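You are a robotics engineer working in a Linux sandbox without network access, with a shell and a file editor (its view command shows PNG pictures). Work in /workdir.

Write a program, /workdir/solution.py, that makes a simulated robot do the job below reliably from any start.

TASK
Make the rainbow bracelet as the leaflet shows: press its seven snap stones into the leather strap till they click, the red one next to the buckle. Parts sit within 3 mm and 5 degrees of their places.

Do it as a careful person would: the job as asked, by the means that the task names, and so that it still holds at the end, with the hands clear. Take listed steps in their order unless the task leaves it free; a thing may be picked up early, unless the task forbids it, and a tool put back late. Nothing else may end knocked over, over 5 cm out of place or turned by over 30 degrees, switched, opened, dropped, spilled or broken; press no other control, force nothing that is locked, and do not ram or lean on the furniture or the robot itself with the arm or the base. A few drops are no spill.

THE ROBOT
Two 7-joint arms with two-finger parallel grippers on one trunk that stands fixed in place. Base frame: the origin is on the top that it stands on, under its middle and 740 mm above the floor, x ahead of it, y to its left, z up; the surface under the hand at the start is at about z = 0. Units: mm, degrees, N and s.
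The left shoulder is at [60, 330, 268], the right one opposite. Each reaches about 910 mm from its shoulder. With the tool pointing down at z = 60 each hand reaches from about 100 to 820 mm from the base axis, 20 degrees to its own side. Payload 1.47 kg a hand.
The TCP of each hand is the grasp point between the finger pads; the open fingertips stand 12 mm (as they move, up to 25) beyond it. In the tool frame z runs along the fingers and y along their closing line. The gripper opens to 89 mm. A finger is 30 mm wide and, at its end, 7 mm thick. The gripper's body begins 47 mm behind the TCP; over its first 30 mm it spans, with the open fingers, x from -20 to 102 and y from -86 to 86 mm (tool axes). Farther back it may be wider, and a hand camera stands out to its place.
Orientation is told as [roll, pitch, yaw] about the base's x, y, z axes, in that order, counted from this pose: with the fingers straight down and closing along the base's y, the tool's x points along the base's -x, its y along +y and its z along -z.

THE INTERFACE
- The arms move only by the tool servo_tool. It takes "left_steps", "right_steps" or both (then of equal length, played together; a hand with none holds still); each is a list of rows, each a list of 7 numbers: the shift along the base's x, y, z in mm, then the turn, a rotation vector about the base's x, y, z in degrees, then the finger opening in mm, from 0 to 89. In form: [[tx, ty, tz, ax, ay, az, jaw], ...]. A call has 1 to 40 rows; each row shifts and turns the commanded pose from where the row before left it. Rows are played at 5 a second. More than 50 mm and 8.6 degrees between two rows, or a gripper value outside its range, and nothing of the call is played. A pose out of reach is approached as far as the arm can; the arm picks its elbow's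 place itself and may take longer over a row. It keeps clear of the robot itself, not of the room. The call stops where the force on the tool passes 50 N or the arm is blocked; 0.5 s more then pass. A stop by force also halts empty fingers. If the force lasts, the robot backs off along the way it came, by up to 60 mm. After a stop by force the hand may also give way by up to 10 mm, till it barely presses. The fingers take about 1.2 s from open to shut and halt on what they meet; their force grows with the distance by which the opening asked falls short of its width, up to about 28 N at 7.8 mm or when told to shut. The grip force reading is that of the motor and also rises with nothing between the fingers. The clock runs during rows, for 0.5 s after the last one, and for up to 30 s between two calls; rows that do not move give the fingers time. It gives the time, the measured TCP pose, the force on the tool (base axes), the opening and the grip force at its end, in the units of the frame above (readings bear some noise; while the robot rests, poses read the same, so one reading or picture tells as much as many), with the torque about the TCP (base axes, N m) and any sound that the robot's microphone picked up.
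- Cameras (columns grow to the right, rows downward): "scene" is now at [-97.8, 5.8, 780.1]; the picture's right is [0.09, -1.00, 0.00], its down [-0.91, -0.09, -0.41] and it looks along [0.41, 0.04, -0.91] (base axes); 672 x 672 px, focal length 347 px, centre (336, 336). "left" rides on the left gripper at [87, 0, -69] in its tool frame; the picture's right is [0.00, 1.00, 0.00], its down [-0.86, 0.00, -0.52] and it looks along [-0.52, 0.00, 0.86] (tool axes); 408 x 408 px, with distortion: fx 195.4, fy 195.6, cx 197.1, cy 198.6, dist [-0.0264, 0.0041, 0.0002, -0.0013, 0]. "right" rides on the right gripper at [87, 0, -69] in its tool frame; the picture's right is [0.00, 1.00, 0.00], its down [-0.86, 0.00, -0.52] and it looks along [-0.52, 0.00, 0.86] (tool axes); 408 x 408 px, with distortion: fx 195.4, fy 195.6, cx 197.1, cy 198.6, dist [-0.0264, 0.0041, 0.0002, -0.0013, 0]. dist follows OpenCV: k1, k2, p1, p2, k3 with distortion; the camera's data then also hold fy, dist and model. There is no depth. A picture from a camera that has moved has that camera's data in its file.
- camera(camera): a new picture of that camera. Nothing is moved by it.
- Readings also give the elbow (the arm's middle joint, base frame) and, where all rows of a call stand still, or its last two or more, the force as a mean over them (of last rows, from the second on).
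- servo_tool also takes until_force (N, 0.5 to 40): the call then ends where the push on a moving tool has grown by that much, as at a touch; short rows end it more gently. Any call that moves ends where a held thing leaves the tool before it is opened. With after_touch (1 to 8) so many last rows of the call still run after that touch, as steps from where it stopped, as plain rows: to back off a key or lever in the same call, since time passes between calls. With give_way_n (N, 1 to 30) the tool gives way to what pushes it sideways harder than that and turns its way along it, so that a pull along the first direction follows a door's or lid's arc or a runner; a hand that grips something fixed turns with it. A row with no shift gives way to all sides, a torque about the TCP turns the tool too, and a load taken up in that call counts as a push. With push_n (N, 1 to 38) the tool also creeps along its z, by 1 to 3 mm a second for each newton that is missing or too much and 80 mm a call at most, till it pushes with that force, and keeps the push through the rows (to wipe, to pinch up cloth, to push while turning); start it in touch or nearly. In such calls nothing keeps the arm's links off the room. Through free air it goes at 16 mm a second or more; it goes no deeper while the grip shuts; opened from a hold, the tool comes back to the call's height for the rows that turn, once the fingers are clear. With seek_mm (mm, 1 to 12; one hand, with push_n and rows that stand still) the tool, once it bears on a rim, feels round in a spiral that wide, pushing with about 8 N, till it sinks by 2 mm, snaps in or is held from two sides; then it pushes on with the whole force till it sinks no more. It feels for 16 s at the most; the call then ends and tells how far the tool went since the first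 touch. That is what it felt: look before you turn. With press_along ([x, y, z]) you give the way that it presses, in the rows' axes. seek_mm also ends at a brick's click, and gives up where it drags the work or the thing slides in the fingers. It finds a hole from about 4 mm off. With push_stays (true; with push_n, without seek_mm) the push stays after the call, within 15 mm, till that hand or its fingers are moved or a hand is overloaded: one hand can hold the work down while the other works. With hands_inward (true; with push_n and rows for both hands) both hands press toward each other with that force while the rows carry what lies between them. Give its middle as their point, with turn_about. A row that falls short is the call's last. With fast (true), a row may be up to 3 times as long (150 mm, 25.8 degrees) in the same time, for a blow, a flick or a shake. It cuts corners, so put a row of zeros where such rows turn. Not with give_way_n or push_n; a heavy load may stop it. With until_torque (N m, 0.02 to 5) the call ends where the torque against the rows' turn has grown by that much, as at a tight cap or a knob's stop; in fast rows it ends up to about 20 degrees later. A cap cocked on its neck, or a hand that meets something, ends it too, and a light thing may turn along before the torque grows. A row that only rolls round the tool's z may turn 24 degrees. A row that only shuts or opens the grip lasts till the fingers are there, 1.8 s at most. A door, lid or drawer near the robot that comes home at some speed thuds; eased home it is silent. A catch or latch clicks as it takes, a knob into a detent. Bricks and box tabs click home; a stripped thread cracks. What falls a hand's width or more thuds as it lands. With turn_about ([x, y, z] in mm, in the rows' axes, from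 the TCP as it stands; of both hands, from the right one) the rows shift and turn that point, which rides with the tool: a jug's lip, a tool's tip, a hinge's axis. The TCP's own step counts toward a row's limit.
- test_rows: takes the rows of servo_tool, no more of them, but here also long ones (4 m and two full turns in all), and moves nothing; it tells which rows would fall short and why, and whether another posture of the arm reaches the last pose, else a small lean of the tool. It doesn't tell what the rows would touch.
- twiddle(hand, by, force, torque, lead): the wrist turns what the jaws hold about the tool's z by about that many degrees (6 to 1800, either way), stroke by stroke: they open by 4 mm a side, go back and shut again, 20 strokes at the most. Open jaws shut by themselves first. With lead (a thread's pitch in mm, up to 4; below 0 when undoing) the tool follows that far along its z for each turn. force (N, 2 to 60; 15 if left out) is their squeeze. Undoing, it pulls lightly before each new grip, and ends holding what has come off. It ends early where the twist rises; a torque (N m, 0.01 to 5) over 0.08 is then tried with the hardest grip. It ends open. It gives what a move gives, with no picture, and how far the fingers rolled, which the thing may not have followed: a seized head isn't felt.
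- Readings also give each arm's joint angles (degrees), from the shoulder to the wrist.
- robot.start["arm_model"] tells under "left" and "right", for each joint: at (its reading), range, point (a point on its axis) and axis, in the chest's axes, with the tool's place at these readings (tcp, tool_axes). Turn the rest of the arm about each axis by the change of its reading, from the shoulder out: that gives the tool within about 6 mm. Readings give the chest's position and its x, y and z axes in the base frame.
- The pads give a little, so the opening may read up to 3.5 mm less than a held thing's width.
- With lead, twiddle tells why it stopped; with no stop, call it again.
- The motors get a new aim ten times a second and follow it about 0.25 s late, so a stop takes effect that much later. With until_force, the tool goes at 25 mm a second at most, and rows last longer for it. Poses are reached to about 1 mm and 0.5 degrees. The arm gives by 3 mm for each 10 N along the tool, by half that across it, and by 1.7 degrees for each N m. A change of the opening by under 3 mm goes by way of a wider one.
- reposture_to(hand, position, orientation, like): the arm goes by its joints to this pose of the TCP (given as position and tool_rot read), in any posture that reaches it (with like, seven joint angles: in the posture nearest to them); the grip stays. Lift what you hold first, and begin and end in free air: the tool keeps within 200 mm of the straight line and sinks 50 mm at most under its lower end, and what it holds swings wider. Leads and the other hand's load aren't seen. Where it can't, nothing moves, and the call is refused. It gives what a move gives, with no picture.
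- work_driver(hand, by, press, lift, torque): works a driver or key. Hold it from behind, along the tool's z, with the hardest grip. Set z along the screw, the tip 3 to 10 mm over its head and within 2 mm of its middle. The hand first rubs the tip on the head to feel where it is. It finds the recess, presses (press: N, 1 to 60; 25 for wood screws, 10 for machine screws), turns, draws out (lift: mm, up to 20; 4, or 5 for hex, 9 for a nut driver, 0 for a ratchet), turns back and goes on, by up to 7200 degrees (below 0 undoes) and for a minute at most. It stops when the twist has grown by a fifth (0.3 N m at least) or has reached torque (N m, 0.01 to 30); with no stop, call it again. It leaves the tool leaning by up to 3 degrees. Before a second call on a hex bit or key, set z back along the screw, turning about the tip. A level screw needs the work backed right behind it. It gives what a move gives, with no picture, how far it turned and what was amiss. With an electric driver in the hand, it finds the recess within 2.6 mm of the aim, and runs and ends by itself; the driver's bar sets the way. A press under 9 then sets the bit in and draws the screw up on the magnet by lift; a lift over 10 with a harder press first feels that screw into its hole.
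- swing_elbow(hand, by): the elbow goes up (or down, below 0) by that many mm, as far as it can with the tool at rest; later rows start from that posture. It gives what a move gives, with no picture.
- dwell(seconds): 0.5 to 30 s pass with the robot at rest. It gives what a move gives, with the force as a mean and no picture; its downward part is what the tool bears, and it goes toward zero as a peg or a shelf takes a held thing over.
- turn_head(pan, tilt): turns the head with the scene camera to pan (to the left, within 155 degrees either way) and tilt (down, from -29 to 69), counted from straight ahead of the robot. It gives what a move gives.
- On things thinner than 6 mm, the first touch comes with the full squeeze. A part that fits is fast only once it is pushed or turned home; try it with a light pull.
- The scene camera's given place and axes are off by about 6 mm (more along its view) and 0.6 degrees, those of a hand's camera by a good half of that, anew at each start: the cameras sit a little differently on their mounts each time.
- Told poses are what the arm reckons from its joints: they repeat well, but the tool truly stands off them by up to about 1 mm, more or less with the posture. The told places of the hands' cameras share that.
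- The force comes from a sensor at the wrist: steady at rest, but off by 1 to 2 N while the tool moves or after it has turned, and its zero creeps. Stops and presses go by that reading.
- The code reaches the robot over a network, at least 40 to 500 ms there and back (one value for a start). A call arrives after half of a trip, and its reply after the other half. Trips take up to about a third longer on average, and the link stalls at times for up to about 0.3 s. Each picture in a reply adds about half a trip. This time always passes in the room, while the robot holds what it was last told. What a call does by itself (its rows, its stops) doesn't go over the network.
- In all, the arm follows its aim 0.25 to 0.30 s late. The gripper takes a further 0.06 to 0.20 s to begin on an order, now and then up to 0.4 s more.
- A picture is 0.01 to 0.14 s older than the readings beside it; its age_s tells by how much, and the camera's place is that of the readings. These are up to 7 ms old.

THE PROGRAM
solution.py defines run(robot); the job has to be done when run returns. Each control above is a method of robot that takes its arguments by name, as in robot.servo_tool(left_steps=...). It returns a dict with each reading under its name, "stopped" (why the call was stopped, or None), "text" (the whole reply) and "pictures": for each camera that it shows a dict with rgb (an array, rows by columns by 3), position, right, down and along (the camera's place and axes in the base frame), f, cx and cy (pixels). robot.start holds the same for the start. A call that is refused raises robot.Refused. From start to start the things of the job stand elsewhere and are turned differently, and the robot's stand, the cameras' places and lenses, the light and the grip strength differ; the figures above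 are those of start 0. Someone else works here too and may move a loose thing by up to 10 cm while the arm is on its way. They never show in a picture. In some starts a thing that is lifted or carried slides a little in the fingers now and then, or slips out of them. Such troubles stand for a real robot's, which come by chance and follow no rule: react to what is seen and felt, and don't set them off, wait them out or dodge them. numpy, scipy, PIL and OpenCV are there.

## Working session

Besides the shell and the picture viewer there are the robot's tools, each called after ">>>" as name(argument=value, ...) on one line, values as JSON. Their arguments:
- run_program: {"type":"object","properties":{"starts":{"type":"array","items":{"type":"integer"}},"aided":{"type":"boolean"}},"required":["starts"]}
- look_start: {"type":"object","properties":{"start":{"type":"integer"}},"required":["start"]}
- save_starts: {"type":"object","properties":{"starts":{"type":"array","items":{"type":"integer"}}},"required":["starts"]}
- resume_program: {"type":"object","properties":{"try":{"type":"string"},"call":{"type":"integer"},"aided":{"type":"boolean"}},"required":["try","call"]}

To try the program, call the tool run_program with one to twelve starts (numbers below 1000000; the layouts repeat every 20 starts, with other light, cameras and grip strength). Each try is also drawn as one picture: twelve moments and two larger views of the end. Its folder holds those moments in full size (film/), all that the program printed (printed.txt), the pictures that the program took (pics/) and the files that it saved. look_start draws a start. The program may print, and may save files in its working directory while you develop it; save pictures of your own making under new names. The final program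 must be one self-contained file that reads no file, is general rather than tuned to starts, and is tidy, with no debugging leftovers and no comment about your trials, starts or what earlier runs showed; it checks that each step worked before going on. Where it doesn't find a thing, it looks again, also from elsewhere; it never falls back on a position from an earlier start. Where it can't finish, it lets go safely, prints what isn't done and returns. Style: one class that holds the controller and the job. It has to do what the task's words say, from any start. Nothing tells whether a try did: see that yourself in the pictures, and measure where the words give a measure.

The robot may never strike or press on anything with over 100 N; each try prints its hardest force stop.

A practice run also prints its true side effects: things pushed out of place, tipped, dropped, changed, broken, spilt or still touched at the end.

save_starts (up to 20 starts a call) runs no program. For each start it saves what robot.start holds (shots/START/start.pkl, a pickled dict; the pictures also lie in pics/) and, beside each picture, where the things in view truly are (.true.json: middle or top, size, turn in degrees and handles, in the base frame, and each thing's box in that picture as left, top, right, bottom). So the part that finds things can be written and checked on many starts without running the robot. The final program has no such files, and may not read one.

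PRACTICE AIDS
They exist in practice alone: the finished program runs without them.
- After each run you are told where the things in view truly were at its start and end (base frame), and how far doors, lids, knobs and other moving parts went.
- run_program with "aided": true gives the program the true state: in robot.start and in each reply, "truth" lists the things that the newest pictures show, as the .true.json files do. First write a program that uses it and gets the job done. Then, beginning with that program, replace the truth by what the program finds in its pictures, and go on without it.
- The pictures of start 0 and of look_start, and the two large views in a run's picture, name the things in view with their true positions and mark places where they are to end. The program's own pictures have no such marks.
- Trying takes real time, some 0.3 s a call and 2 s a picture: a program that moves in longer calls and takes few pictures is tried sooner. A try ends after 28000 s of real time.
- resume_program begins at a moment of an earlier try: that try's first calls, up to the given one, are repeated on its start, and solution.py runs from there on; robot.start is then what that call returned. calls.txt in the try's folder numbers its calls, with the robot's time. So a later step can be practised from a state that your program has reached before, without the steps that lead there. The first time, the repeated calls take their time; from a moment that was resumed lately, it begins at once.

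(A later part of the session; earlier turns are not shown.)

```bash
cd /workdir; cat src/d_find* src/e_world* src/f_move*
```

```text
    # ---------------------------------------------------------------- finding the kit

    def _match(self, view, image, outline, z, around, slack, step, turns, count=1):
        """Best places, as (score, frame), of a flat outline at height z near a frame.

        The outline is rows of a point and the direction in which the image gets brighter.
        """
        cells = self._grid(*(np.ceil(abs(outline[:, :2]).max(0)) + slack + 4), step)
        points = self._placed(around, cells, z)
        plan = np.log(np.maximum(self._sample(view, image, points), 0) + 0.1)
        slopes = np.array([ndimage.gaussian_filter(plan, 1, order) for order in ((1, 0), (0, 1))])
        slopes *= self._in_view(view, points) / (np.hypot(*slopes) + 0.03)
        size = int(np.hypot(*outline[:, :2].T).max() / step) + 2
        scores, headings = np.full(plan.shape, -1.0), np.zeros(plan.shape)
        for turn in turns:
            rotation = self._turn(turn * UP)[:2, :2]
            places = np.round(outline[:, :2] @ rotation.T / step).astype(int) + size
            score = 0
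            for slope, weights in zip(slopes, rotation @ outline[:, 2:].T):
                kernel = np.zeros((2 * size + 1,) * 2, np.float32)
                np.add.at(kernel, tuple(places.T), weights / len(outline))
                score = score + cv2.filter2D(slope, -1, kernel, borderType=cv2.BORDER_CONSTANT)
            headings[score > scores] = around[2] + turn
            scores = np.maximum(scores, score)
        scores[(abs(cells) > slack).any(-1)] = -1
        found = []
        for _ in range(count):
            best = np.unravel_index(scores.argmax(), scores.shape)
            found.append((scores[best], np.r_[points[best][:2], headings[best]]))
            scores[self._apart(cells, cells[best]) < 1.6 * size * step] = -1
        return found

    @staticmethod
    def _box_outline(half_x, half_y):
        rows = []
        for sign in (-1, 1):
            rows += [(sign * half_x, y, -sign, 0) for y in np.arange(1 - half_y, half_y, 2)]
            rows += [(x, sign * half_y, 0, -sign) for x in np.arange(1 - half_x, half_x, 2)]
        return np.array(rows, float)

    def _find_box(self, view, image, half, top):
        """A flat box of known size that is brighter than the table in this image, or None."""
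        sought = view, image, self._box_outline(*half), top
        _, frame = self._match(*sought, (320, 0, 0), (290, 390), 4, range(-90, 90, 3))[0]
        score, frame = self._match(*sought, frame, 12, 1, np.arange(-3, 3.1, 0.5))[0]
        return frame if score > 0.2 else None

    def _find_board(self, view):
        """The wooden board by its outline, then exactly by its fittings; or None."""
        wood = np.maximum(view.rgb[..., 0] - view.rgb[..., 2], 0.25)
        frame = self._find_box(view, wood, BOARD_HALF, BOARD_TOP)
        if frame is None:
            return None
        fittings = self._find_fittings(view, frame, 10, SOCKET_TOP)
        return fittings.frame if fittings.score > 0.3 else None

    def _find_fittings(self, view, near, slack, top):
        """The best match for the row of sockets between the two clamps, at one height."""
        ring = self._circle(24)
        rows = [np.c_[middle[:2] + radius * ring, sign * ring]
                for middle in self._sockets((0, 0, 0))
                for radius, sign in ((SOCKET_RADIUS, -1), (HOLE_RADIUS, 1))]
        rows += [self._box_outline(*CLAMP_HALF) + [0, end * CLAMP_OFFSET, 0, 0] for end in (-1, 1)]
        score, frame = self._match(view, view.rgb.min(-1), np.vstack(rows), top,
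                                   near, slack, 1, range(-4, 5))[0]
        return Record(score=score, frame=frame, top=top)

    def _socket_pixels(self, view, fittings):
        """The exact middles of the sockets that show cleanly, as (number, pixel)."""
        ring, radii = self._circle(48), np.arange(-3, 3.01, 0.1) + SOCKET_RADIUS
        found = []
        for number, middle in enumerate(self._sockets(fittings.frame)):
            points = self._placed((*middle[:2], 0), ring[:, None] * radii[:, None], fittings.top)
            profiles = self._sample(view, view.rgb.min(-1), points)
            edge = ring * radii[ndimage.gaussian_filter1d(profiles, 3, order=1).argmin(1), None]
            fit = least_squares(lambda q, rim: self._apart(rim, q) - q[2], [0, 0, SOCKET_RADIUS],
                                loss="cauchy", f_scale=0.25, args=(edge,))
            if self._in_view(view, points).mean() > 0.98 and np.percentile(abs(fit.fun), 70) < 0.3:
                found.append((number, self._project(view, [*middle[:2] + fit.x[:2], fittings.top])))
        return found

    def _buckle_lead(self, view, board):
        """How much more brass shows at the board's +y end than at its -y end."""
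        shares = []
        for end in (BUCKLE_OFFSET, -BUCKLE_OFFSET):
            points = self._placed(board, self._grid(*BUCKLE_HALF, 0.5) + [0, end], STRAP_TOP)
            hue, saturation, _ = self._hsv(self._sample(view, view.rgb, points))
            brass = (abs(hue - 48) < 11) & (saturation > 0.5)
            shares.append(np.mean(brass & self._in_view(view, points)))
        return shares[0] - shares[1]

    def _find_leaflets(self, view):
        """Frames at the middle of each leaflet's foot: a bright edge that ends on both sides."""
        outline = [(0, y, 1 if abs(y) < LEAFLET_HALF else -1, 0) for y in range(-249, 250, 2)]
        outline += [(x, side * LEAFLET_HALF, 0, -side) for side in (-1, 1) for x in range(2, 12)]
        found = self._match(view, view.rgb[..., 2].copy(), np.array(outline, float), 2,
                            (450, -150, 0), (240, 620), 2, np.arange(-12, 12.1, 0.75), count=4)
        leaflets = []
        for score, frame in found:
            strips = [self._placed(frame, self._grid(8, 180, 4) + [x, 0], 0) for x in (22, -30)]
            paper, table = (np.median(self._sample(view, view.rgb, strip)) for strip in strips)
            if score > 0.4 and paper > 1.25 * max(table, 0.9) and table > 0.6:
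                leaflets.append(frame)
        return leaflets

    def _refine_pad(self, view):
        """Moves the pad onto those of its edges that a close picture shows."""
        outline = self._box_outline(*PAD_HALF)
        across = outline[:, None, :2] + outline[:, None, 2:] * np.arange(-9, 9.01, 0.25)[:, None]
        points = self._placed(self.pad, across, PAD_TOP)
        red, _, blue = np.moveaxis(self._sample(view, view.rgb, points), -1, 0)
        rises = ndimage.gaussian_filter1d(2 * red - blue, 3, order=1)
        good = self._in_view(view, points).all(1) & (rises.max(1) > 0.02)
        if good.sum() < 25:
            return
        edges = points[good, rises[good].argmax(1)]
        weights = (150 / np.linalg.norm(edges - view.position, axis=1)) ** 2

        def misfit(frame):
            local = (edges - [*frame[:2], 0]) @ self._turn(frame[2] * UP)
            gaps = ((local[:, :2] - outline[good, :2]) * outline[good, 2:]).sum(1)
            return np.r_[weights * gaps, 0.15 * (frame - self.pad)]

        self.pad = least_squares(misfit, self.pad, loss="soft_l1", f_scale=0.3).x

    def _find_bare_table(self, view):
        """Points ahead of the robot with nothing but table round them."""
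        points = self._placed((280, 0, 0), self._grid(200, 340, 5), 0)
        _, saturation, value = self._hsv(self._sample(view, cv2.blur(view.rgb, (3, 3)), points))
        bare = (saturation < 0.2) & (abs(value - 0.95) < 0.35) & self._in_view(view, points)
        return points[ndimage.binary_erosion(bare, iterations=6)]

    # ---------------------------------------------------------------- finding stones

    def _find_spots(self, view, mask):
        """Round spots of a stone's size in a mask, but for those printed on a leaflet."""
        camera = self._stand(view)[0]
        contours, _ = cv2.findContours(np.uint8(mask), cv2.RETR_LIST, cv2.CHAIN_APPROX_NONE)
        for hull in [cv2.convexHull(contour) for contour in contours if len(contour) >= 8]:
            inside = cv2.fillConvexPoly(np.zeros(mask.shape, np.uint8), hull, 1) > 0
            rays = self._rays(view, np.argwhere(inside)[:, ::-1].copy())
            place = self._lying_at(camera, rays.mean(0))
            spread = np.sqrt(abs(np.linalg.eigvalsh(np.cov(rays.T))[1:]))
            narrow, wide = 2 * spread * np.linalg.norm(place - camera) / DOME_RADIUS
            filled = mask[inside].mean()
            if (0.6 < wide < 1.45 and narrow > 0.38 and filled > 0.6
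                    and not self._behind_leaflet(camera, place)):
                yield Record(place=place, inside=inside,
                             doubt=abs(wide - 1) + 0.5 * abs(narrow - 0.9) + 1 - filled)

    def _find_domes(self, view, colour, most_doubt):
        """Places of domes of this colour, the likeliest first."""
        own_hue, tolerance, own_saturation, own_value = RAINBOW[colour]
        hue, saturation, value = self._hsv(cv2.GaussianBlur(view.rgb, (0, 0), 0.6))
        off_hue = self._wrap(hue - own_hue) / tolerance
        mask = ((abs(off_hue) < 1) & (saturation > own_saturation - 0.22)
                & (value > own_value * (0.55 if view.camera == "scene" else 0.3)))
        spots = list(self._find_spots(view, mask))
        for spot in spots:
            spot.doubt += (abs(np.median(off_hue[spot.inside])) / 2
                           + 2 * max(own_saturation - np.median(saturation[spot.inside]), 0)
                           + max(1 - np.median(value[spot.inside]) / own_value, 0))
        spots.sort(key=lambda spot: spot.doubt)
        return [spot.place for spot in spots if spot.doubt < most_doubt]

    def _find_backs(self, view):
        """Places of bright discs off the strap, as an overturned stone shows one."""
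        _, saturation, value = self._hsv(view.rgb)
        mask = (saturation < 0.25) & (value > 1.2 * ndimage.grey_opening(value, 25))
        return [spot.place for spot in self._find_spots(view, mask)
                if spot.doubt < 0.6 and spot.place[2] < SOCKET_TOP + RIM_HEIGHT]

    def _find_spares(self, view):
        """Places of the stones on the pad that aren't part of the rainbow."""
        cells = self._grid(*np.subtract(PAD_HALF, STONE_RADIUS), 1)
        points = self._placed(self.pad, cells, PAD_TOP + RIM_HEIGHT)
        plan = self._sample(view, view.rgb, points)
        odd = abs(plan / np.median(plan, (0, 1)) - 1).max(-1) > 0.16
        labels, count = ndimage.label(ndimage.binary_fill_holes(odd))
        spots = [points[labels == label + 1] for label in range(count)]
        return [spot.mean(0) for spot in spots if len(spot) > 110
                and all(self._apart(spot.mean(0), place) > 15 for place in self.loose.values())]

    def _patch(self, view, colour, place, step=0.8):
        """Rays round a place, each with the share of it that has a stone's colour."""
        own_hue, tolerance, own_saturation, own_value = RAINBOW[colour]
        camera = self._stand(view)[0]
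        points = place + self._grid(20, 20, step) @ np.linalg.svd([camera - place])[2][1:]
        hue, saturation, value = self._hsv(self._sample(view, view.rgb, points))
        tint = (saturation / own_saturation * np.clip(value / own_value, 0, 1) ** 0.3
                * np.clip((tolerance + 3 - abs(self._wrap(hue - own_hue))) / 4, 0, 1))
        floor = np.clip(np.percentile(tint, 60) + 0.1, 0.3, 0.6)
        shares = ndimage.grey_closing(np.clip((tint - floor) / (0.55 - floor / 2), 0, 1), 7)
        seen = self._in_view(view, points)
        return Record(camera=camera, rays=self._unit(points[seen] - camera), step=step,
                      shares=shares[seen], area=shares[seen].sum() * step ** 2)

    def _mismatch(self, patch, crown, axis, blur):
        """For each ray of a patch, how a model of the dome differs from what it met."""
        distance = np.linalg.norm(patch.camera - crown)
        toward = (patch.camera - crown) / distance
        cosine = axis @ toward
        along = self._unit(axis - cosine * toward + 1e-9)
        sine = axis @ along
        high, wide = distance * np.array([along, np.cross(toward, along)]) @ patch.rays.T
        length = np.hypot(DOME_RADIUS * cosine, DOME_HALF_AXIS * sine)
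        outward = np.hypot((high - DOME_WAIST * sine) / length, wide / DOME_RADIUS)
        in_dome = (1 - outward) * np.sqrt(length * DOME_RADIUS)
        past_rim = high + cosine * np.sqrt(np.maximum(STONE_RADIUS ** 2 - wide ** 2, 0))
        return patch.step * (expit(np.minimum(in_dome + blur, past_rim) / 0.3) - patch.shares)

    def _fit(self, patches, shape, starts):
        """The stone that explains patches best; shape gives crown and axis for some values."""
        def gaps(values):
            return [self._mismatch(patch, *shape(values[1:]), values[0]) for patch in patches]

        fits = [least_squares(lambda q: np.concatenate([*gaps(q), 3 * q[:1], 0.1 * q[1:4]]),
                              np.r_[0, start], loss="soft_l1", f_scale=0.25, ftol=1e-4)
                for start in starts]
        best = min(fits, key=lambda fit: fit.cost).x
        crown, axis = shape(best[1:])
        return Record(crown=crown, axis=axis, misfits=[gap @ gap for gap in gaps(best)])

    def _fit_level(self, patches, crown, axis):
        """The same for a stone whose height and axis are known."""
        return self._fit(patches, lambda q: (crown + [*q, 0], axis), [(0, 0)])

    def _fit_stone(self, patches, near):
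        """The stone, however it lies, that pictures from several sides agree on; or None."""
        tilts = [(0, 0), (3, 0), *self._circle(4)]
        stone = self._fit(patches,
                          lambda q: (near + q[:3], self._turn(np.degrees([*q[3:], 0])) @ UP),
                          [(0, 0, -DOME_HEIGHT / 2, *tilt) for tilt in tilts])
        if max(stone.misfits) > MOST_MISFIT:
            worst = patches[np.argmax(stone.misfits)]
            others = [patch for patch in patches if patch is not worst]
            return self._fit_stone(others, near) if len(others) > 1 else None
        axis, levels = stone.axis, [0, PAD_TOP, BOARD_TOP, SOCKET_TOP]
        if self._slope(axis) < 12:
            axis, levels = UP, levels + [PAD_TOP - STUD_LENGTH, SOCKET_TOP + 1 - STUD_LENGTH]
        elif self._slope(axis) > 150:
            axis = -UP
        height = min(np.add(levels, self._crown_height(axis)) - stone.crown[2], key=abs)
        return self._fit_level(patches, stone.crown + UP * height * (abs(height) < 2.1), axis)

    # ---------------------------------------------------------------- what is on the table

    def _block(self, frame, half, top, offset=(0, 0), radius=0.0, slant=0.0):
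        """An obstacle: an upright or slanting prism over a rectangle grown by a radius."""
        return Record(middle=self._placed(frame, offset, 0), axes=self._turn(frame[2] * UP),
                      half=half, top=top, radius=radius, slant=slant)

    def _leaflet_block(self, frame):
        return self._block(frame, (90, LEAFLET_HALF), LEAFLET_TOP, (90, 0), 4, LEAFLET_SLANT)

    def _post(self, place, radius, top):
        return self._block((place[0], place[1], 0), (0, 0), top, radius=radius)

    @staticmethod
    def _distance(block, points):
        """The level distance of points from an obstacle, below zero inside it."""
        local = (points - block.middle) @ block.axes
        x = abs(local[..., 0] - block.slant * local[..., 2]) - block.half[0]
        y = abs(local[..., 1]) - block.half[1]
        outside = np.hypot(np.maximum(x, 0), np.maximum(y, 0))
        return outside + np.minimum(np.maximum(x, y), 0) - block.radius

    def _grounds(self):
        """What a stone may lie on besides the table, the highest first."""
        sizes = ((self.board, STRAP_HALF, STRAP_TOP), (self.board, BOARD_HALF, BOARD_TOP),
                 (self.pad, PAD_HALF, PAD_TOP))
        return [self._block(*size) for size in sizes if size[0] is not None]

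    def _lying_at(self, origin, ray):
        """Where on a ray the dome of a stone would be that lies on something."""
        def over(level):
            return origin + ray * (level + 12 - origin[2]) / min(ray[2], -1e-3)

        return next((over(ground.top) for ground in self._grounds()
                     if self._distance(ground, over(ground.top)) < -6), over(0))

    def _behind_leaflet(self, camera, place):
        sight = np.linspace(place, camera, 100)
        sight = sight[sight[:, 2] < LEAFLET_TOP]
        return any(self._distance(self._leaflet_block(frame), sight).min() < 0
                   for frame in self.leaflets)

    def _obstacles(self, without=None):
        """Everything known to stand on the table, but for one loose stone."""
        stones = self.spares + [place for colour, place in self.loose.items() if colour != without]
        things = [self._post(place, STONE_RADIUS + 2, place[2] + 6) for place in stones]
        things += [self._leaflet_block(frame) for frame in self.leaflets] + self._grounds()
        if self.board is not None:
            things.append(self._block(self.board, BUCKLE_HALF, BUCKLE_TOP, (0, BUCKLE_OFFSET)))
            things += [self._block(self.board, CLAMP_HALF, CLAMP_TOP, (0, end * CLAMP_OFFSET))
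                       for end in (-1, 1)]
            for colour, socket in zip(RAINBOW, self._sockets(self.board)):
                filled = (RIM_HEIGHT + DOME_HEIGHT) * (colour in self.seated)
                things.append(self._post(socket, STONE_RADIUS, SOCKET_TOP + filled))
        return things

    def _gripper(self):
        """Points on the hand in the tool's axes, each with the extra room that it is given."""
        points = [(x, side * y, TIP - back, back / 12)
                  for back, thickness in ((0, 7), (10, 13), (25, 15), (40, 28), (55, 42))
                  for x in np.linspace(-15, 15, 7 if back < 20 else 3) for side in (-1, 1)
                  for y in np.linspace(STONE_RADIUS, JAW_OPEN / 2 + thickness, 3)]
        points += [(x, y, z, 8) for x in (-20, 40, 102) for y in (-56, 0, 56) for z in (-47, -90)]
        points += [(46 * x, 56 * y, z, 8)
                   for x, y in self._circle(12) for z in range(-80, -300, -50)]
        return np.array(points)

    def _room(self, poses, things, headroom=0.9):
        """For each pose, the least level gap between the hand and what is as high as it."""
        hand = self._gripper()
        points = poses[:, None, :3] + hand[:, :3] @ self._axes(poses).transpose(0, 2, 1)
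        extra = np.broadcast_to(hand[:, 3], points.shape[:2])
        heights = points[..., 2] - extra - headroom
        gaps = np.where(heights < 0, -99.0, 99.0)
        for thing in things:
            low = heights < thing.top
            gaps[low] = np.minimum(gaps[low], self._distance(thing, points[low]) - extra[low])
        return gaps.min(1)

    # ---------------------------------------------------------------- poses and routes

    def _axes(self, poses):
        """The tool's axes, as columns."""
        return self._turn(poses[..., 3:] * [1, 1, 0]) @ self._turn(poses[..., 3:] * UP) @ TOOL_DOWN

    def _easy_yaw(self, hand, positions):
        """The yaw at which the last wrist joint is in the middle of its range."""
        return self._heading(positions[..., :2] - SHOULDERS[hand]) + 180

    def _poses(self, hand, positions, axes, twist=0.0):
        """Poses whose yaw is wound so that the last wrist joint is nearest to a twist."""
        tilts = self._tilt_to(-axes[..., 2])
        spun = self._turn(-tilts) @ axes @ TOOL_DOWN
        near = self._easy_yaw(hand, positions) + twist
        yaws = near + self._wrap(self._heading(spun[..., 0]) - near)
        return np.concatenate([positions, tilts[..., :2], yaws[..., None]], -1)

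    def _reading(self, name):
        return np.array(self.state[f"{self.hand}_{name}"], float)

    def _here(self):
        turn = Rotation.from_euler("xyz", self._reading("tool_rot"), degrees=True).as_matrix()
        twist = self._reading("joint angles")[6] * np.sign(SHOULDERS[self.hand][1])
        return self._poses(self.hand, self._reading("position"), turn @ TOOL_DOWN, twist)

    @staticmethod
    def _shifted(poses, shift):
        return np.concatenate([poses[..., :3] + shift, poses[..., 3:]], -1)

    def _backed(self, poses, distance):
        return self._shifted(poses, -distance * self._axes(poses)[..., 2])

    def _lifted(self, pose):
        """The pose straight over this one at which a held stone passes over all others."""
        tips = self._backed(pose, -TIP)[2]
        return self._shifted(pose, UP * max(SOCKET_TOP + HOVER - tips, 10))

    def _span(self, hand, poses):
        return self._apart(self._backed(poses, 250), SHOULDERS[hand])

    def _strain(self, hand, poses):
        """A cost that grows toward the ends of an arm's reach and with the tool's tilt."""
        span = self._span(hand, poses)
        inner, outer = span - WRIST_SPAN[0], WRIST_SPAN[1] - span
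        twist = abs(poses[..., 5] - self._easy_yaw(hand, poses))
        tilt = np.linalg.norm(poses[..., 3:5], axis=-1)
        cost = (0.6 * np.maximum(50 - inner, 0) + 0.3 * np.maximum(130 - outer, 0) + 0.1 * tilt
                + 0.5 * np.maximum(tilt - 40, 0) + 0.2 * np.maximum(twist - 125, 0))
        return np.where((inner > 0) & (outer > 0) & (twist < 165) & (tilt < 66), cost, np.inf)

    @staticmethod
    def _path(waypoints, step, turn=8.0):
        """Poses from the first waypoint to the last, no more than a step and a turn apart."""
        poses = [waypoints[0]]
        for start, end in zip(waypoints, waypoints[1:]):
            change = end - start
            count = max(np.linalg.norm(change[:3]) / step,
                        (np.hypot(*change[3:5]) + abs(change[5])) / turn)
            poses += list(np.linspace(start, end, int(np.ceil(count)) + 1)[1:])
        return np.array(poses)

    def _rows(self, path):
        axes = self._axes(path)
        turns = Rotation.from_matrix(axes[1:] @ axes[:-1].transpose(0, 2, 1))
        return np.c_[np.diff(path[:, :3], axis=0), turns.as_rotvec(degrees=True),
                     np.full(len(turns), self.jaw)].tolist()

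    def _routes(self, start, goal):
        """Waypoints of free ways to a goal: as low as may be, and well ahead of the trunk."""
        things = self._obstacles()
        for ahead in (150, 220, 290):
            for height in (0, 120, 170, 240, 340):
                ends = np.array([start, goal])
                ends[:, 2] = np.maximum(ends[:, 2], height)
                vias = ends.copy()
                vias[:, 0] = np.maximum(vias[:, 0], ahead)
                route = [ends[0], *vias, ends[1], goal]
                path = self._path(route, 15)
                spans = self._span(self.hand, path)
                if (spans.min() > min(WRIST_SPAN[0] + 15, spans[0] - 2, spans[-1] - 2)
                        and self._room(path, things, 11).min() > -3):
                    yield route
                    break

    def _reachable(self, waypoints):
        rows = self._rows(self._path([self._here(), *waypoints], 400, 60))
        return "fall short" not in self._call("test_rows", **{f"{self.hand}_steps": rows})["text"]

    # ---------------------------------------------------------------- moving

    def _call(self, control, **arguments):
        """Uses a control of the robot, and keeps its readings and the sounds it heard."""
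        reply = getattr(self.robot, control)(**arguments)
        self.state.update(reply)
        self.heard.update(re.findall("snap|pop", str(reply.get("heard"))))
        return reply

    def _servo(self, rows, **options):
        """Plays rows with the hand at work and gives the reason for a stop."""
        return self._call("servo_tool", **{f"{self.hand}_steps": rows}, **options)["stopped"]

    def _nudge(self, shift, count=1, **options):
        return self._servo([[*map(float, shift), 0, 0, 0, self.jaw]] * count, **options)

    def _drive(self, waypoints, step=35.0, **options):
        path = self._path([self._here(), *waypoints], step)
        for first in range(0, len(path) - 1, 40):
            stopped = self._servo(self._rows(path[first:first + 41]), **options)
            if stopped:
                raise RuntimeError(stopped)

    def _travel(self, goal):
        """Takes the hand through free air to a pose; tells whether there was a way."""
        for route in self._routes(self._here(), goal):
            if self._reachable(route):
                self._drive(route)
                return True
        return False

    def _creep(self, goal):
        """Goes gently to a pose nearby and works off what the joints' friction leaves."""
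        self._drive([goal], step=5, until_force=GUARD_FORCE)
        for _ in range(5):
            error = goal[:3] - self._reading("position")
            if abs(error).max() < 0.6:
                return
            self._nudge(0.8 * np.clip(error, -2.5, 2.5))
        if abs(goal[:3] - self._reading("position")).max() > 2:
            raise RuntimeError("the arm stays short of its goal")

    def _rise(self, height):
        self._nudge(UP * height / 4, 4)

    def _set_jaw(self, jaw):
        self.jaw = jaw
        self._nudge((0, 0, 0))

    def _holds_rim(self):
        return abs(self._reading("finger_gap") - 2 * STONE_RADIUS) < 1.5

    def _rest(self):
        """Takes the hand out of the scene camera's and the other hand's way."""
        goal = REST_POSES[self.hand]
        if abs(self._here() - goal).max() < 10 or self._travel(goal):
            return
        high = self._here()
        high[[0, 2]] = max(high[0], 150), goal[2] + 30
        self._servo(self._rows(self._path([self._here(), high], 35)))
        self._call("reposture_to", hand=self.hand, position=goal[:3].tolist(),
                   orientation=goal[3:].tolist())

    def _use(self, hand):
        if hand != self.hand:
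            self._rest()
            self.hand = hand
        self.board = self.board_seen_by.get(hand, self.board)

    def _handiest(self, place, hands=None):
        """The hands with a calibrated camera, first the one to work at a place."""
        def cost(hand):
            failures = sum(other == hand for other, _ in self.failed_grips)
            return (abs(self._apart(place, SHOULDERS[hand]) - 370)
                    + 110 * (hand != self.hand) + 80 * failures)

        return sorted(hands or self.board_seen_by, key=cost)
```

```bash
cd /workdir; cat src/g_see* src/h_plan*
```

```text
    # ---------------------------------------------------------------- looking round

    def _close_views(self, place, spot=(0, 125, 62)):
        """Pictures from ever new sides, with a place at a spot beside the tool's middle."""
        outward = np.cross(UP, self._unit(np.r_[place[:2] - SHOULDERS[self.hand], 0]))
        choices = np.array(list(itertools.product((0, 15, 28), range(0, 360, 10),
                                                  {spot[1], -spot[1]})))
        axes = self._turn(choices[:, :1] * outward) @ self._turn(choices[:, 1:2] * UP) @ TOOL_DOWN
        positions = place - axes @ [spot[0], 0, spot[2]] - axes[..., 1] * choices[:, 2:]
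        poses = self._poses(self.hand, positions, axes)
        sights = positions + axes @ HAND_CAMERA - place
        slopes, sides = self._slope(self._unit(sights)), self._heading(sights)
        costs = (self._strain(self.hand, poses) + abs(slopes - slopes[0])
                 + 0.3 * np.maximum(130 - place[0] - sights[:, 0], 0))
        things = self._obstacles()
        costs[self._room(poses, things, 12) < 4] = np.inf
        beams = place + sights[:, None] * np.linspace(0.08, 0.3, 6)[:, None]
        for thing in things:
            if self._distance(thing, place) > 0:
                hidden = (self._distance(thing, beams) < 8) & (beams[..., 2] - 12 < thing.top)
                costs += 25 * hidden.any(1)
        while np.isfinite(costs).any():
            best = np.argmin(costs + 0.03 * abs(poses[:, 5] - self._here()[5]))
            costs[best] = np.inf
            if self._travel(poses[best]):
                costs[abs(self._wrap(sides - sides[best])) < 75] = np.inf
                self._call("dwell", seconds=0.5)
                yield self._look(self.hand)

    def _adjust(self, sightings, board, board_known=False):
        """The camera's mount and the board that explain sightings (view, socket, pixel)."""
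        def misfit(q):
            sockets = self._sockets(board if board_known else q[6:])
            errors = [self._project(view, sockets[number], q[:6]) - pixel
                      for view, number, pixel in sightings]
            return np.r_[np.ravel(errors) / 0.3, q[:3] / 3, q[3:6] / 0.4, (q[6:] - board) / 100]

        fit = least_squares(misfit, np.r_[np.zeros(6), board], loss="soft_l1", f_scale=2)
        if np.percentile(abs(fit.fun), 80) > 4:
            raise RuntimeError("the pictures of the sockets don't agree")
        return fit.x[:6], fit.x[6:]

    def _calibrate(self, hand):
        """Learns from the sockets how a hand's camera sits and where it has the board."""
        self._use(hand)
        board, sightings, leads = self.board, [], []
        for view in self._close_views(np.r_[max(board[0], 130), board[1], SOCKET_TOP],
                                      (35, 0, 100)):
            # To a camera that sits off its place the sockets seem higher or lower.
            fittings = max((self._find_fittings(view, board, 25, SOCKET_TOP + off)
                            for off in range(-15, 16, 3)), key=lambda found: found.score)
            pixels = self._socket_pixels(view, fittings)
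            if fittings.score > 0.35 and len(pixels) >= 3:
                board = fittings.frame
                sightings += [(view, number, pixel) for number, pixel in pixels]
                leads.append(self._buckle_lead(view, board))
            if len(leads) >= 3 and abs(sum(leads)) > 0.05:
                break
        if len(leads) < 2 or abs(sum(leads)) < 0.02:
            raise RuntimeError("the strap's sockets and buckle weren't seen")
        self.mounts[hand], board = self._adjust(sightings, board)
        self.board = self.board_seen_by[hand] = board + [0, 0, 180 * (sum(leads) < 0)]

    def _find_kit(self):
        """Finds the strap from the head, then exactly from the hands, and aligns the cameras."""
        for pan, tilt in HEAD_TURNS:
            self._call("turn_head", pan=pan, tilt=tilt)
            self._call("dwell", seconds=0.5)
            view = self._look("scene")
            self.board = self._find_board(view)
            if self.board is not None:
                break
        else:
            raise RuntimeError("the board with the strap wasn't found")
        self._take_stock(view)
        seen = self.board.copy()
        for hand in reversed(self._handiest(self.loose.get("red", seen), SHOULDERS)):
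            self._managed(f"Calibrating the {hand} camera", self._calibrate, hand)
        if not self.board_seen_by:
            raise RuntimeError("no hand has seen the strap")
        seen[2] += 180 * round((self.board[2] - seen[2]) / 180)
        sightings = [(view, *pair) for pair in enumerate(self._project(view, self._sockets(seen)))]
        self.mounts["scene"] = self._adjust(sightings, self.board, board_known=True)[0]
        self._take_stock(view)

    def _take_stock(self, view):
        """Notes where everything is in a picture from the head."""
        self.leaflets = self._find_leaflets(view) or self.leaflets
        self.bare_table = self._find_bare_table(view)
        pad = self._find_box(view, view.rgb[..., 0].copy(), PAD_HALF, PAD_TOP)
        self.pad = self.pad if pad is None else pad
        self._note_stones(view, 1.2, np.inf)
        if pad is not None:
            self.spares = self._find_spares(view)

    def _note_stones(self, view, most_doubt, within):
        for colour in self._missing():
            places = [place for place in self._find_domes(view, colour, most_doubt)
                      if np.linalg.norm(place - view.position) < within]
            if places:
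                self.loose[colour] = places[0]

    def _note_surroundings(self, view):
        """Notes where the things are that a close picture shows."""
        if self.pad is not None:
            self._refine_pad(view)
        self._note_stones(view, 0.7, 250)

    def _measure(self, colour):
        """Finds exactly how a stone lies, from two sides or more; None if it isn't there."""
        views, stone = [], None
        for view in self._close_views(self.loose[colour]):
            views.append(view)
            self._note_surroundings(view)
            patches = [self._patch(each, colour, self.loose[colour]) for each in views]
            patches = [patch for patch in patches if patch.area > 4]
            if len(views) > 1 and not patches:
                return None
            stone = self._fit_stone(patches, self.loose[colour]) if len(patches) > 1 else None
            if stone and (len(stone.misfits) > 2 or self._slope(stone.axis) == 0):
                break
        return stone

    def _wide_views(self):
        """A picture from the head, then pictures from the hands all over the table."""
        self._rest()
        view = self._look("scene")
        self._take_stock(view)
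        yield view
        for x, y in SEARCH_GRID:
            place = np.array([x, y, 0.0])
            self._use(self._handiest(place)[0])
            yield from list(itertools.islice(self._close_views(place, (0, 0, 190)), 2))

    def _leads(self, colour):
        """Places where a stone may lie: where it was last, then what ever new pictures show."""
        last = self.loose.get(colour, self.board)
        if colour in self.loose:
            yield last
        for view in self._wide_views():
            yield from self._find_domes(view, colour, 1.3)[:2]
            backs = [place for place in self._find_backs(view) + self.spares
                     if self._apart(place, last) < 250]
            yield from sorted(backs, key=lambda place: self._apart(place, last))[:3]

    def _locate(self, colour):
        """Follows leads till a close look shows the stone."""
        checked = []
        for place in self._leads(colour):
            if all(self._apart(place, other) > STONE_RADIUS for other in checked):
                checked.append(place)
                self.loose[colour] = place
                self._use(self._handiest(place)[0])
                stone = self._measure(colour)
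                if stone:
                    self.loose[colour] = stone.crown + stone.axis * DOME_HEIGHT / 2
                    return stone
                del self.loose[colour]
        return None

    def _shows_seated(self, view, colour):
        crown = self._seat(colour).crown
        patch = self._patch(view, colour, crown)
        if patch.area < 150:
            return False
        stone = self._fit_level([patch], crown, UP)
        return self._apart(stone.crown, crown) < 3 and stone.misfits[0] < 2 * MOST_MISFIT

    def _confirm(self, colours):
        """Counts those of these stones as loose again that no picture shows on their sockets."""
        views = [self._look(self.hand)]
        for colour in list(colours):
            crown = self._seat(colour).crown
            others = self._close_views(crown, (35, 0, 100))
            while not any(self._shows_seated(view, colour) for view in views):
                view = next(others, None)
                if view is None:
                    print(f"The {colour} stone isn't on its socket.")
                    self.seated.remove(colour)
                    self.loose[colour] = crown
                    break
                views.append(view)

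    # ---------------------------------------------------------------- planning grips

    @staticmethod
    def _stone_frames(headings, slopes, spins):
        """Frames with z along a stone's axis and y along a line on which fingers may close."""
        angles = list(itertools.product(headings, slopes, spins))
        return Rotation.from_euler("ZYZ", angles, degrees=True).as_matrix()

    def _site(self, crown, axis=UP):
        """Where a stone lies or is to lie, with the closing lines all round it."""
        slope = self._slope(axis)
        heading = self._heading(axis) if slope > 1 else self.board[2]
        frames = self._stone_frames([heading], [slope], np.arange(0, 360, 7.5))
        return Record(crown=crown, frames=frames)

    def _seat(self, colour):
        return self._site(self._sockets(self.board)[list(RAINBOW).index(colour)] + UP * RIM_HEIGHT)

    def _free_site(self, colour, slope):
        """A spot of bare table, handy for the arms, where a stone can be let go at a slope."""
        points = self.bare_table
        if not len(points):
            raise RuntimeError("there is no bare table to lay it on")
        room = np.min([self._distance(thing, points) for thing in self._obstacles(colour)], axis=0)
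        merit = (np.minimum(room, 60) - 0.04 * self._apart(points, self.loose[colour])
                 - sum(0.06 * abs(self._apart(points, at) - 400) for at in SHOULDERS.values()))
        frames = self._stone_frames(range(0, 360, 15), [slope], [0, 180] if slope else [0])
        crown = points[merit.argmax()] + UP * self._crown_height(frames[0, :, 2])
        return Record(crown=crown, frames=frames)

    @staticmethod
    def _holds(most_lean):
        """Ways for the fingertips to hold a stone by its rim, with a cost for each."""
        leans = range(-most_lean, most_lean + 1, 10)
        for lean, shift in itertools.product(leans, (0, -6, 6, -11, 11)):
            sine, cosine = np.sin(np.radians(lean)), np.cos(np.radians(lean))
            # For pressing, the fingertips have to end above the stone's base.
            depth = 1.1 * cosine - 1.5 * abs(sine) if abs(lean) <= 30 else 4.0
            middle = np.array([shift, 0, TIP - depth])
            yield Record(crown=middle + RIM_HEIGHT / 2 * np.array([sine, 0, -cosine]), lean=lean,
                         cost=0.5 * min(abs(lean), 40) + 1.3 * abs(shift))

    def _stances(self, hand, site, hold, things, backs=(0,)):
        """Poses with room in which a hold puts its stone at a site, the cheapest first."""
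        axes = site.frames @ self._turn(hold.lean * ACROSS) @ TOOL_DOWN
        poses = self._poses(hand, site.crown - axes @ hold.crown, axes)
        costs = self._strain(hand, poses) + 20 * abs(axes[:, 2, 1])
        for other, failed in self.failed_grips:
            costs += 20 * (other == hand) * (abs(poses - failed).max(1) < 20)
        poses, costs = poses[np.isfinite(costs)], costs[np.isfinite(costs)]
        if not len(poses):
            return []
        rooms = np.min([self._room(self._backed(poses, back), things) for back in backs], axis=0)
        costs += 3 * np.maximum(5 - rooms, 0) + 0.2 * np.maximum(20 - rooms, 0)
        return [Record(pose=poses[index], cost=costs[index], reachable=None)
                for index in np.argsort(costs) if rooms[index] >= LEAST_ROOM]

    def _transfers(self, hand, colour, stone, target, most_lean):
        """Grips on a stone with which a hand has room to set it at a target, cheapest first."""
        things, source = self._obstacles(colour), self._site(stone.crown, stone.axis)
        yaw, plans = self._here()[5], []
        for hold in self._holds(most_lean):
            settings = self._stances(hand, target, hold, things)
            grips = settings and self._stances(hand, source, hold, things, (0, 10, 25, APPROACH))
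            for grip, setting in itertools.product(grips, settings):
                turning = abs(grip.pose[5] - yaw) + abs(setting.pose[5] - grip.pose[5])
                plans.append(Record(hold=hold, grip=grip, setting=setting,
                                    cost=hold.cost + grip.cost + setting.cost + 0.015 * turning))
        return sorted(plans, key=lambda plan: plan.cost)

    def _visit(self, start, over, pose):
        """Waypoints from a start by way of a pose over a site down to it and up, or None."""
        route = next(self._routes(start, over), None)
        return route and [*route, self._shifted(pose, -POISE * UP), self._lifted(pose)]

    def _first_reachable(self, plans, most_tests=80):
        """The first of these transfers that the arm can follow from where it is, or None."""
        open_plans = (plan for plan in plans
                      if False not in (plan.grip.reachable, plan.setting.reachable))
        for plan in itertools.islice(open_plans, most_tests):
            grip, setting = plan.grip, plan.setting
            fetch = self._visit(self._here(), self._backed(grip.pose, APPROACH), grip.pose)
            grip.reachable = grip.reachable or bool(fetch and self._reachable(fetch))
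            if grip.reachable:
                bring = self._visit(fetch[-1], self._lifted(setting.pose), setting.pose)
                setting.reachable = bool(bring and self._reachable(fetch + bring))
                if setting.reachable:
                    return plan
        return None

    def _plan(self, colour, stone):
        """A transfer to the socket, or else to bare table with the stone nearer to upright."""
        lying = self._slope(stone.axis)
        slopes = [0] + [slope for slope in (40, 90) if slope < lying - 20]
        slopes.insert(len(self.failed_grips) % 3 == 2, None)
        for slope, hand in itertools.product(slopes, self._handiest(stone.crown)):
            seats = slope is None
            target = self._seat(colour) if seats else self._free_site(colour, slope)
            plans = self._transfers(hand, colour, stone, target, 30 if seats or lying < 20 else 180)
            if plans:
                self._use(hand)
                plan = self._first_reachable(plans)
                if plan:
                    plan.seats = seats
                    plan.crown = (self._seat(colour) if seats else target).crown
                    return plan
        raise RuntimeError("no grip reaches it")
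```

```bash
cd /workdir; cat src/i_job* src/z_run*; cat dev/tail.py dev/exp2.py
```

```text
    # ---------------------------------------------------------------- handling a stone

    def _pick(self, colour, stone, grip):
        """Takes a last look, grips the stone and lifts it; gives its crown in the tool's axes."""
        if not self._travel(self._backed(grip, APPROACH)):
            raise RuntimeError("there is no way to it")
        self._call("dwell", seconds=0.5)
        view = self._look(self.hand)
        self._note_surroundings(view)
        seen = self._fit_level([self._patch(view, colour, stone.crown)], stone.crown, stone.axis)
        self.grip = self._shifted(grip, seen.crown - stone.crown)
        if seen.misfits[0] > 2 * MOST_MISFIT or self._apart(seen.crown, stone.crown) > 5:
            raise RuntimeError("it is no longer under the hand")
        self._creep(self._backed(self.grip, 15))
        self._creep(self.grip)
        self._set_jaw(JAW_SHUT)
        self.grip = self._here()
        if not self._holds_rim():
            self._set_jaw(JAW_OPEN)
            raise RuntimeError("the fingers didn't close on its rim")
        self._drive([self._lifted(self.grip)], step=15)
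        return (seen.crown - self.grip[:3]) @ self._axes(self.grip) * [1, 0, 1]

    def _poise(self, goal):
        """Takes the hand to just over a pose."""
        if not self._travel(self._lifted(goal)):
            raise RuntimeError("there is no way to its place")
        self._creep(self._shifted(goal, POISE * UP))

    def _bear_down(self, force, way=2 * POISE):
        """Goes slowly down till the hand pushes with a force; tells whether it came to that."""
        return bool(self._nudge(-UP, int(way), until_force=force))

    def _let_go(self, colour):
        """Opens the fingers and lifts them clear; the stone is to be sought under them."""
        self.loose[colour] = self._lying_at(self._backed(self._here(), -TIP)[:3], -UP)
        self._set_jaw(JAW_OPEN)
        self._rise(APPROACH)

    def _snap_in(self, goal):
        """Presses the held stone into its socket, probing round the aim till it clicks."""
        self.heard.discard("snap")
        for probe in PROBES:
            if any(probe):
                self._rise(goal[2] + POISE - self._here()[2])
                self._creep(self._shifted(goal, self._placed((0, 0, goal[5]), probe, POISE)))
            if not self._holds_rim():
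                raise RuntimeError("it has slid in the fingers")
            self._bear_down(TOUCH_FORCE)
            if "snap" not in self.heard and self._here()[2] > goal[2] + STUD_LENGTH + 2.5:
                raise RuntimeError("it bears too high to be pressed in")
            self._bear_down(PRESS_FORCE, POISE)
            if "snap" in self.heard:
                return
        raise RuntimeError("it didn't click")

    def _move_on(self, colour, stone):
        """One go at a stone: it ends snapped in, or lying so that the next go does better."""
        plan = self._plan(colour, stone)
        self.grip = plan.grip.pose
        held = self._pick(colour, stone, plan.grip.pose)
        goal = np.r_[plan.crown - self._axes(plan.setting.pose) @ held, plan.setting.pose[3:]]
        self._poise(goal)
        if not plan.seats:
            self._bear_down(TOUCH_FORCE)
            self._let_go(colour)
            self.failed_grips = self.failed_grips[-1:]
            return
        self._snap_in(goal)
        self._let_go(colour)
        del self.loose[colour]
        self.seated.append(colour)
        self.failed_grips = []
        self._confirm([colour])

    def _recover(self, colour):
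        """Ends with open fingers in free air; a stone in them is first put back."""
        self.failed_grips.append((self.hand, self.grip))
        self._rise(self._lifted(self._here())[2] - self._here()[2])
        if self.jaw == JAW_OPEN:
            return
        if self._reading("finger_gap") > 3:
            self._managed(f"Putting the {colour} stone back", self._poise, self.grip)
        for _ in range(8):
            if self._reading("finger_gap") < 3 or self._bear_down(TOUCH_FORCE, 40):
                break
        self._let_go(colour)

    def _press_home(self, colour):
        """Presses on a stone in its socket with the shut fingers."""
        hold = Record(crown=(TIP + DOME_HEIGHT + 2) * UP, lean=0)
        for hand in self._handiest(self._seat(colour).crown):
            self._use(hand)
            for stance in self._stances(hand, self._seat(colour), hold, self._obstacles()):
                way = self._visit(self._here(), self._lifted(stance.pose), stance.pose)
                if way and self._reachable(way):
                    self._poise(stance.pose)
                    self._set_jaw(JAW_SHUT)
                    self._bear_down(PRESS_FORCE, 2.5 * POISE)
                    self._rise(APPROACH)
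                    self._set_jaw(JAW_OPEN)
                    return
        raise RuntimeError("no hand reaches it")

    # ---------------------------------------------------------------- the job

    def _managed(self, title, step, *arguments):
        """Takes a step and tells whether it went without a mishap."""
        try:
            step(*arguments)
        except (RuntimeError, self.robot.Refused) as mishap:
            print(f"{title}: {mishap}")
            return False
        return True

    def _missing(self):
        return [colour for colour in RAINBOW if colour not in self.seated]

    def _prepare(self):
        """Clears the head's view and finds the kit; tells whether that worked."""
        for self.hand in SHOULDERS:
            self._rise(np.clip(REST_POSES[self.hand][2] - self._here()[2], 0, 180))
            self._managed(f"Resting the {self.hand} hand", self._rest)
        return self._managed("Finding the kit", self._find_kit)

    def _attempt(self, colour, goes):
        """Finds a stone and moves it on; a search in vain uses up half of its goes."""
        goes[colour] += 1
        stone = self._locate(colour)
        if stone is None:
            goes[colour] += ATTEMPTS // 2
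            raise RuntimeError("it is nowhere to be seen")
        self._move_on(colour, stone)

    def _review(self):
        """Looks over the stones that are set; if one was heard to pop, presses all home."""
        self._confirm(self.seated)
        if "pop" in self.heard:
            self.heard.remove("pop")
            for colour in self.seated:
                self._managed(f"Pressing the {colour} stone home", self._press_home, colour)

    def _set_stones(self):
        goes = Counter()
        while colour := next((each for each in self._missing() if goes[each] < ATTEMPTS), None):
            self.grip = self._here()
            if not self._managed(f"Setting the {colour} stone", self._attempt, colour, goes):
                self._managed("Getting clear", self._recover, colour)
            if "pop" in self.heard or not self._missing():
                self._managed("Checking the bracelet", self._review)

    def make(self):
        if any(self._prepare() for _ in range(3)):
            self._set_stones()
        self._managed(f"Resting the {self.hand} hand", self._rest)
        if self._missing():
            print(f"Not snapped in: {', '.join(self._missing())}.")
        else:
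            print("All seven stones are snapped in.")


def run(robot):
    BraceletMaker(robot).make()


# ======================= development wrapper =======================
import time, pickle, traceback
np.set_printoptions(suppress=True, precision=1, linewidth=220)
LOG = open('log.txt', 'w')
def log(*a):
    print(*a, file=LOG); LOG.flush()
class Spy:
    def __init__(s, r):
        s.r = r; s.start = r.start; s.Refused = r.Refused; s.n = 0; s.T = {}; s.note(r.start); s.clock = 0; s.pics = 0; s.tests = 0
    def note(s, rep):
        for t in rep.get('truth') or []: s.T[t['name'].split()[0]] = t
    def __getattr__(s, name):
        def f(**k):
            s.n += 1
            rep = getattr(s.r, name)(**k); s.note(rep); s.clock = rep.get('clock', s.clock)
            h = 'left' if 'left_steps' in k else 'right' if 'right_steps' in k else k.get('hand')
            if name == 'servo_tool':
                rows = np.array(k[h + '_steps'])
                log(f"  #{s.n} t{s.clock} {h[0]} {len(rows)}r", rows[:, :3].sum(0), {a: b for a, b in k.items() if 'steps' not in a} or '', 'p', rep[h + '_position'], rep[h + '_tool_rot'], 'F', rep[h + '_force'], 'gap', rep[h + '_finger_gap'], 'HEARD ' + str(rep['heard']) if rep.get('heard') else '', 'STOP ' + rep['stopped'][:150] if rep['stopped'] else '')
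            elif name == 'test_rows':
                s.tests += 1
                if 'fall short' in rep['text']: log(f"  #{s.n} test {len(k[h + '_steps'])}r", rep['text'][:170].replace('\n', ' '))
            else:
                s.pics += name == 'camera'
                if name != 'dwell' or rep.get('heard'): log(f"  #{s.n} {name}", k, 'HEARD ' + str(rep['heard']) if rep.get('heard') else '')
            return rep
        return f
class Dev(BraceletMaker):
    def tr(s, c):
        t = s.robot.T.get(c)
        return f"TRUE {t['centre']} tilt {t.get('tilt')}" if t else ''
    def _calibrate(s, h):
        super()._calibrate(h); log('CAL', s.hand, np.round(s.mounts[s.hand], 2).tolist(), np.round(s.board, 2).tolist())
    def _look(s, c):
        v = super()._look(c); v.n = s.robot.n
        s.meta = getattr(s, 'meta', {}); s.meta[v.n] = dict(mounts=dict(s.mounts), table_colour=dict(s.table_colour), board=s.board, board_seen_by=dict(s.board_seen_by), bare_table=s.bare_table, pad=s.pad, leaflets=s.leaflets, loose=dict(s.loose), spares=s.spares, seated=list(s.seated), hand=s.hand, T=dict(s.robot.T), state={k: x for k, x in s.state.items() if k not in ('pictures', 'truth', 'text')})
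        pickle.dump(s.meta, open('meta.pkl', 'wb'))
        return v
    def _take_stock(s, v):
        super()._take_stock(v); log('STOCK', s.board, 'pad', s.pad, 'leaf', s.leaflets, 'bare', len(s.bare_table), '\n   ', s.loose, 'spares', s.spares)
    def _attempt(s, c, g):
        s.c = c; log('ATTEMPT', c); super()._attempt(c, g)
    def _measure(s, c):
        p = s.loose[c]; r = super()._measure(c); log('MEASURE', c, s.hand, 'at', p, *((r.crown, s._tilt_to(r.axis), '%.0f' % s._slope(r.axis), np.array(r.misfits)) if r else ['NONE']), s.tr(c)); return r
    def _fit(s, P, sh, st):
        r = super()._fit(P, sh, st); log('  fit', r.crown, '%.0f' % s._slope(r.axis), np.array(r.misfits), np.array([p.area for p in P])); return r
    def _plan(s, c, st):
        t = time.process_time(); p = super()._plan(c, st)
        log('PLAN', c, s.hand, 'hold', p.hold.crown, p.hold.lean, 'grip', p.grip.pose, 'set', p.setting.pose, 'cost %.0f' % p.cost, p.seats, 'cpu %.1f' % (time.process_time() - t)); return p
    def _pick(s, c, st, p):
        h = super()._pick(c, st, p); log('HELD', c, h); return h
    def _snap_in(s, g):
        log('SNAP', s.c, g); super()._snap_in(g)
    def _confirm(s, cs):
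        cs = list(cs); super()._confirm(cs); log('CONFIRM', cs, [c for c in cs if c not in s.seated], [s.tr(c) for c in cs])
_print = print
def print(*a, **k):
    _print(*a, **k)
    if 'file' not in k: log('PRINT', *a)
def run(robot):
    spy = Spy(robot)
    try: Dev(spy).make()
    except Exception: log(traceback.format_exc()); raise
    print('clock', spy.clock, 'calls', spy.n, 'pics', spy.pics, 'tests', spy.tests)

class Dev(Dev):
    def make(s):
        s.rng = np.random.default_rng(int(abs(s.state['left_position'][0]) * 10) + SEED); s.done = set()
        s.faults = dict(zip(s.rng.permutation(list(RAINBOW)), FAULTS)); super().make()
    def _poise(s, goal):
        if s.faults.get(s.c) == 'drop' and s.c not in s.done and s.jaw == 0:
            s.done.add(s.c); h = s._here(); f = s.rng.random(); r = next(s._routes(h, s._lifted(goal))); P = s._path([h, *r], 35); k = max(int(f * len(P)), 2)
            rows = s._rows(P[:k + 1])
            for x in rows[-3:]: x[6] = 25
            s._servo(rows); s._nudge((0, 0, 0), 3)
            raise RuntimeError(f'INJECTED drop at {s._here()[:3]}')
        super()._poise(goal)
    def _pick(s, c, st, g):
        h = super()._pick(c, st, g)
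        if s.faults.get(c) == 'aim' and c not in s.done:
            s.done.add(c); e = s.rng.choice([-1, 1]) * s.rng.uniform(2, 6.5); print('INJECTED aim', c, round(e, 1)); h = h + [e, 0, 0]
        return h
SEED = 0; FAULTS = ['drop'] * 4 + ['aim'] * 2
```

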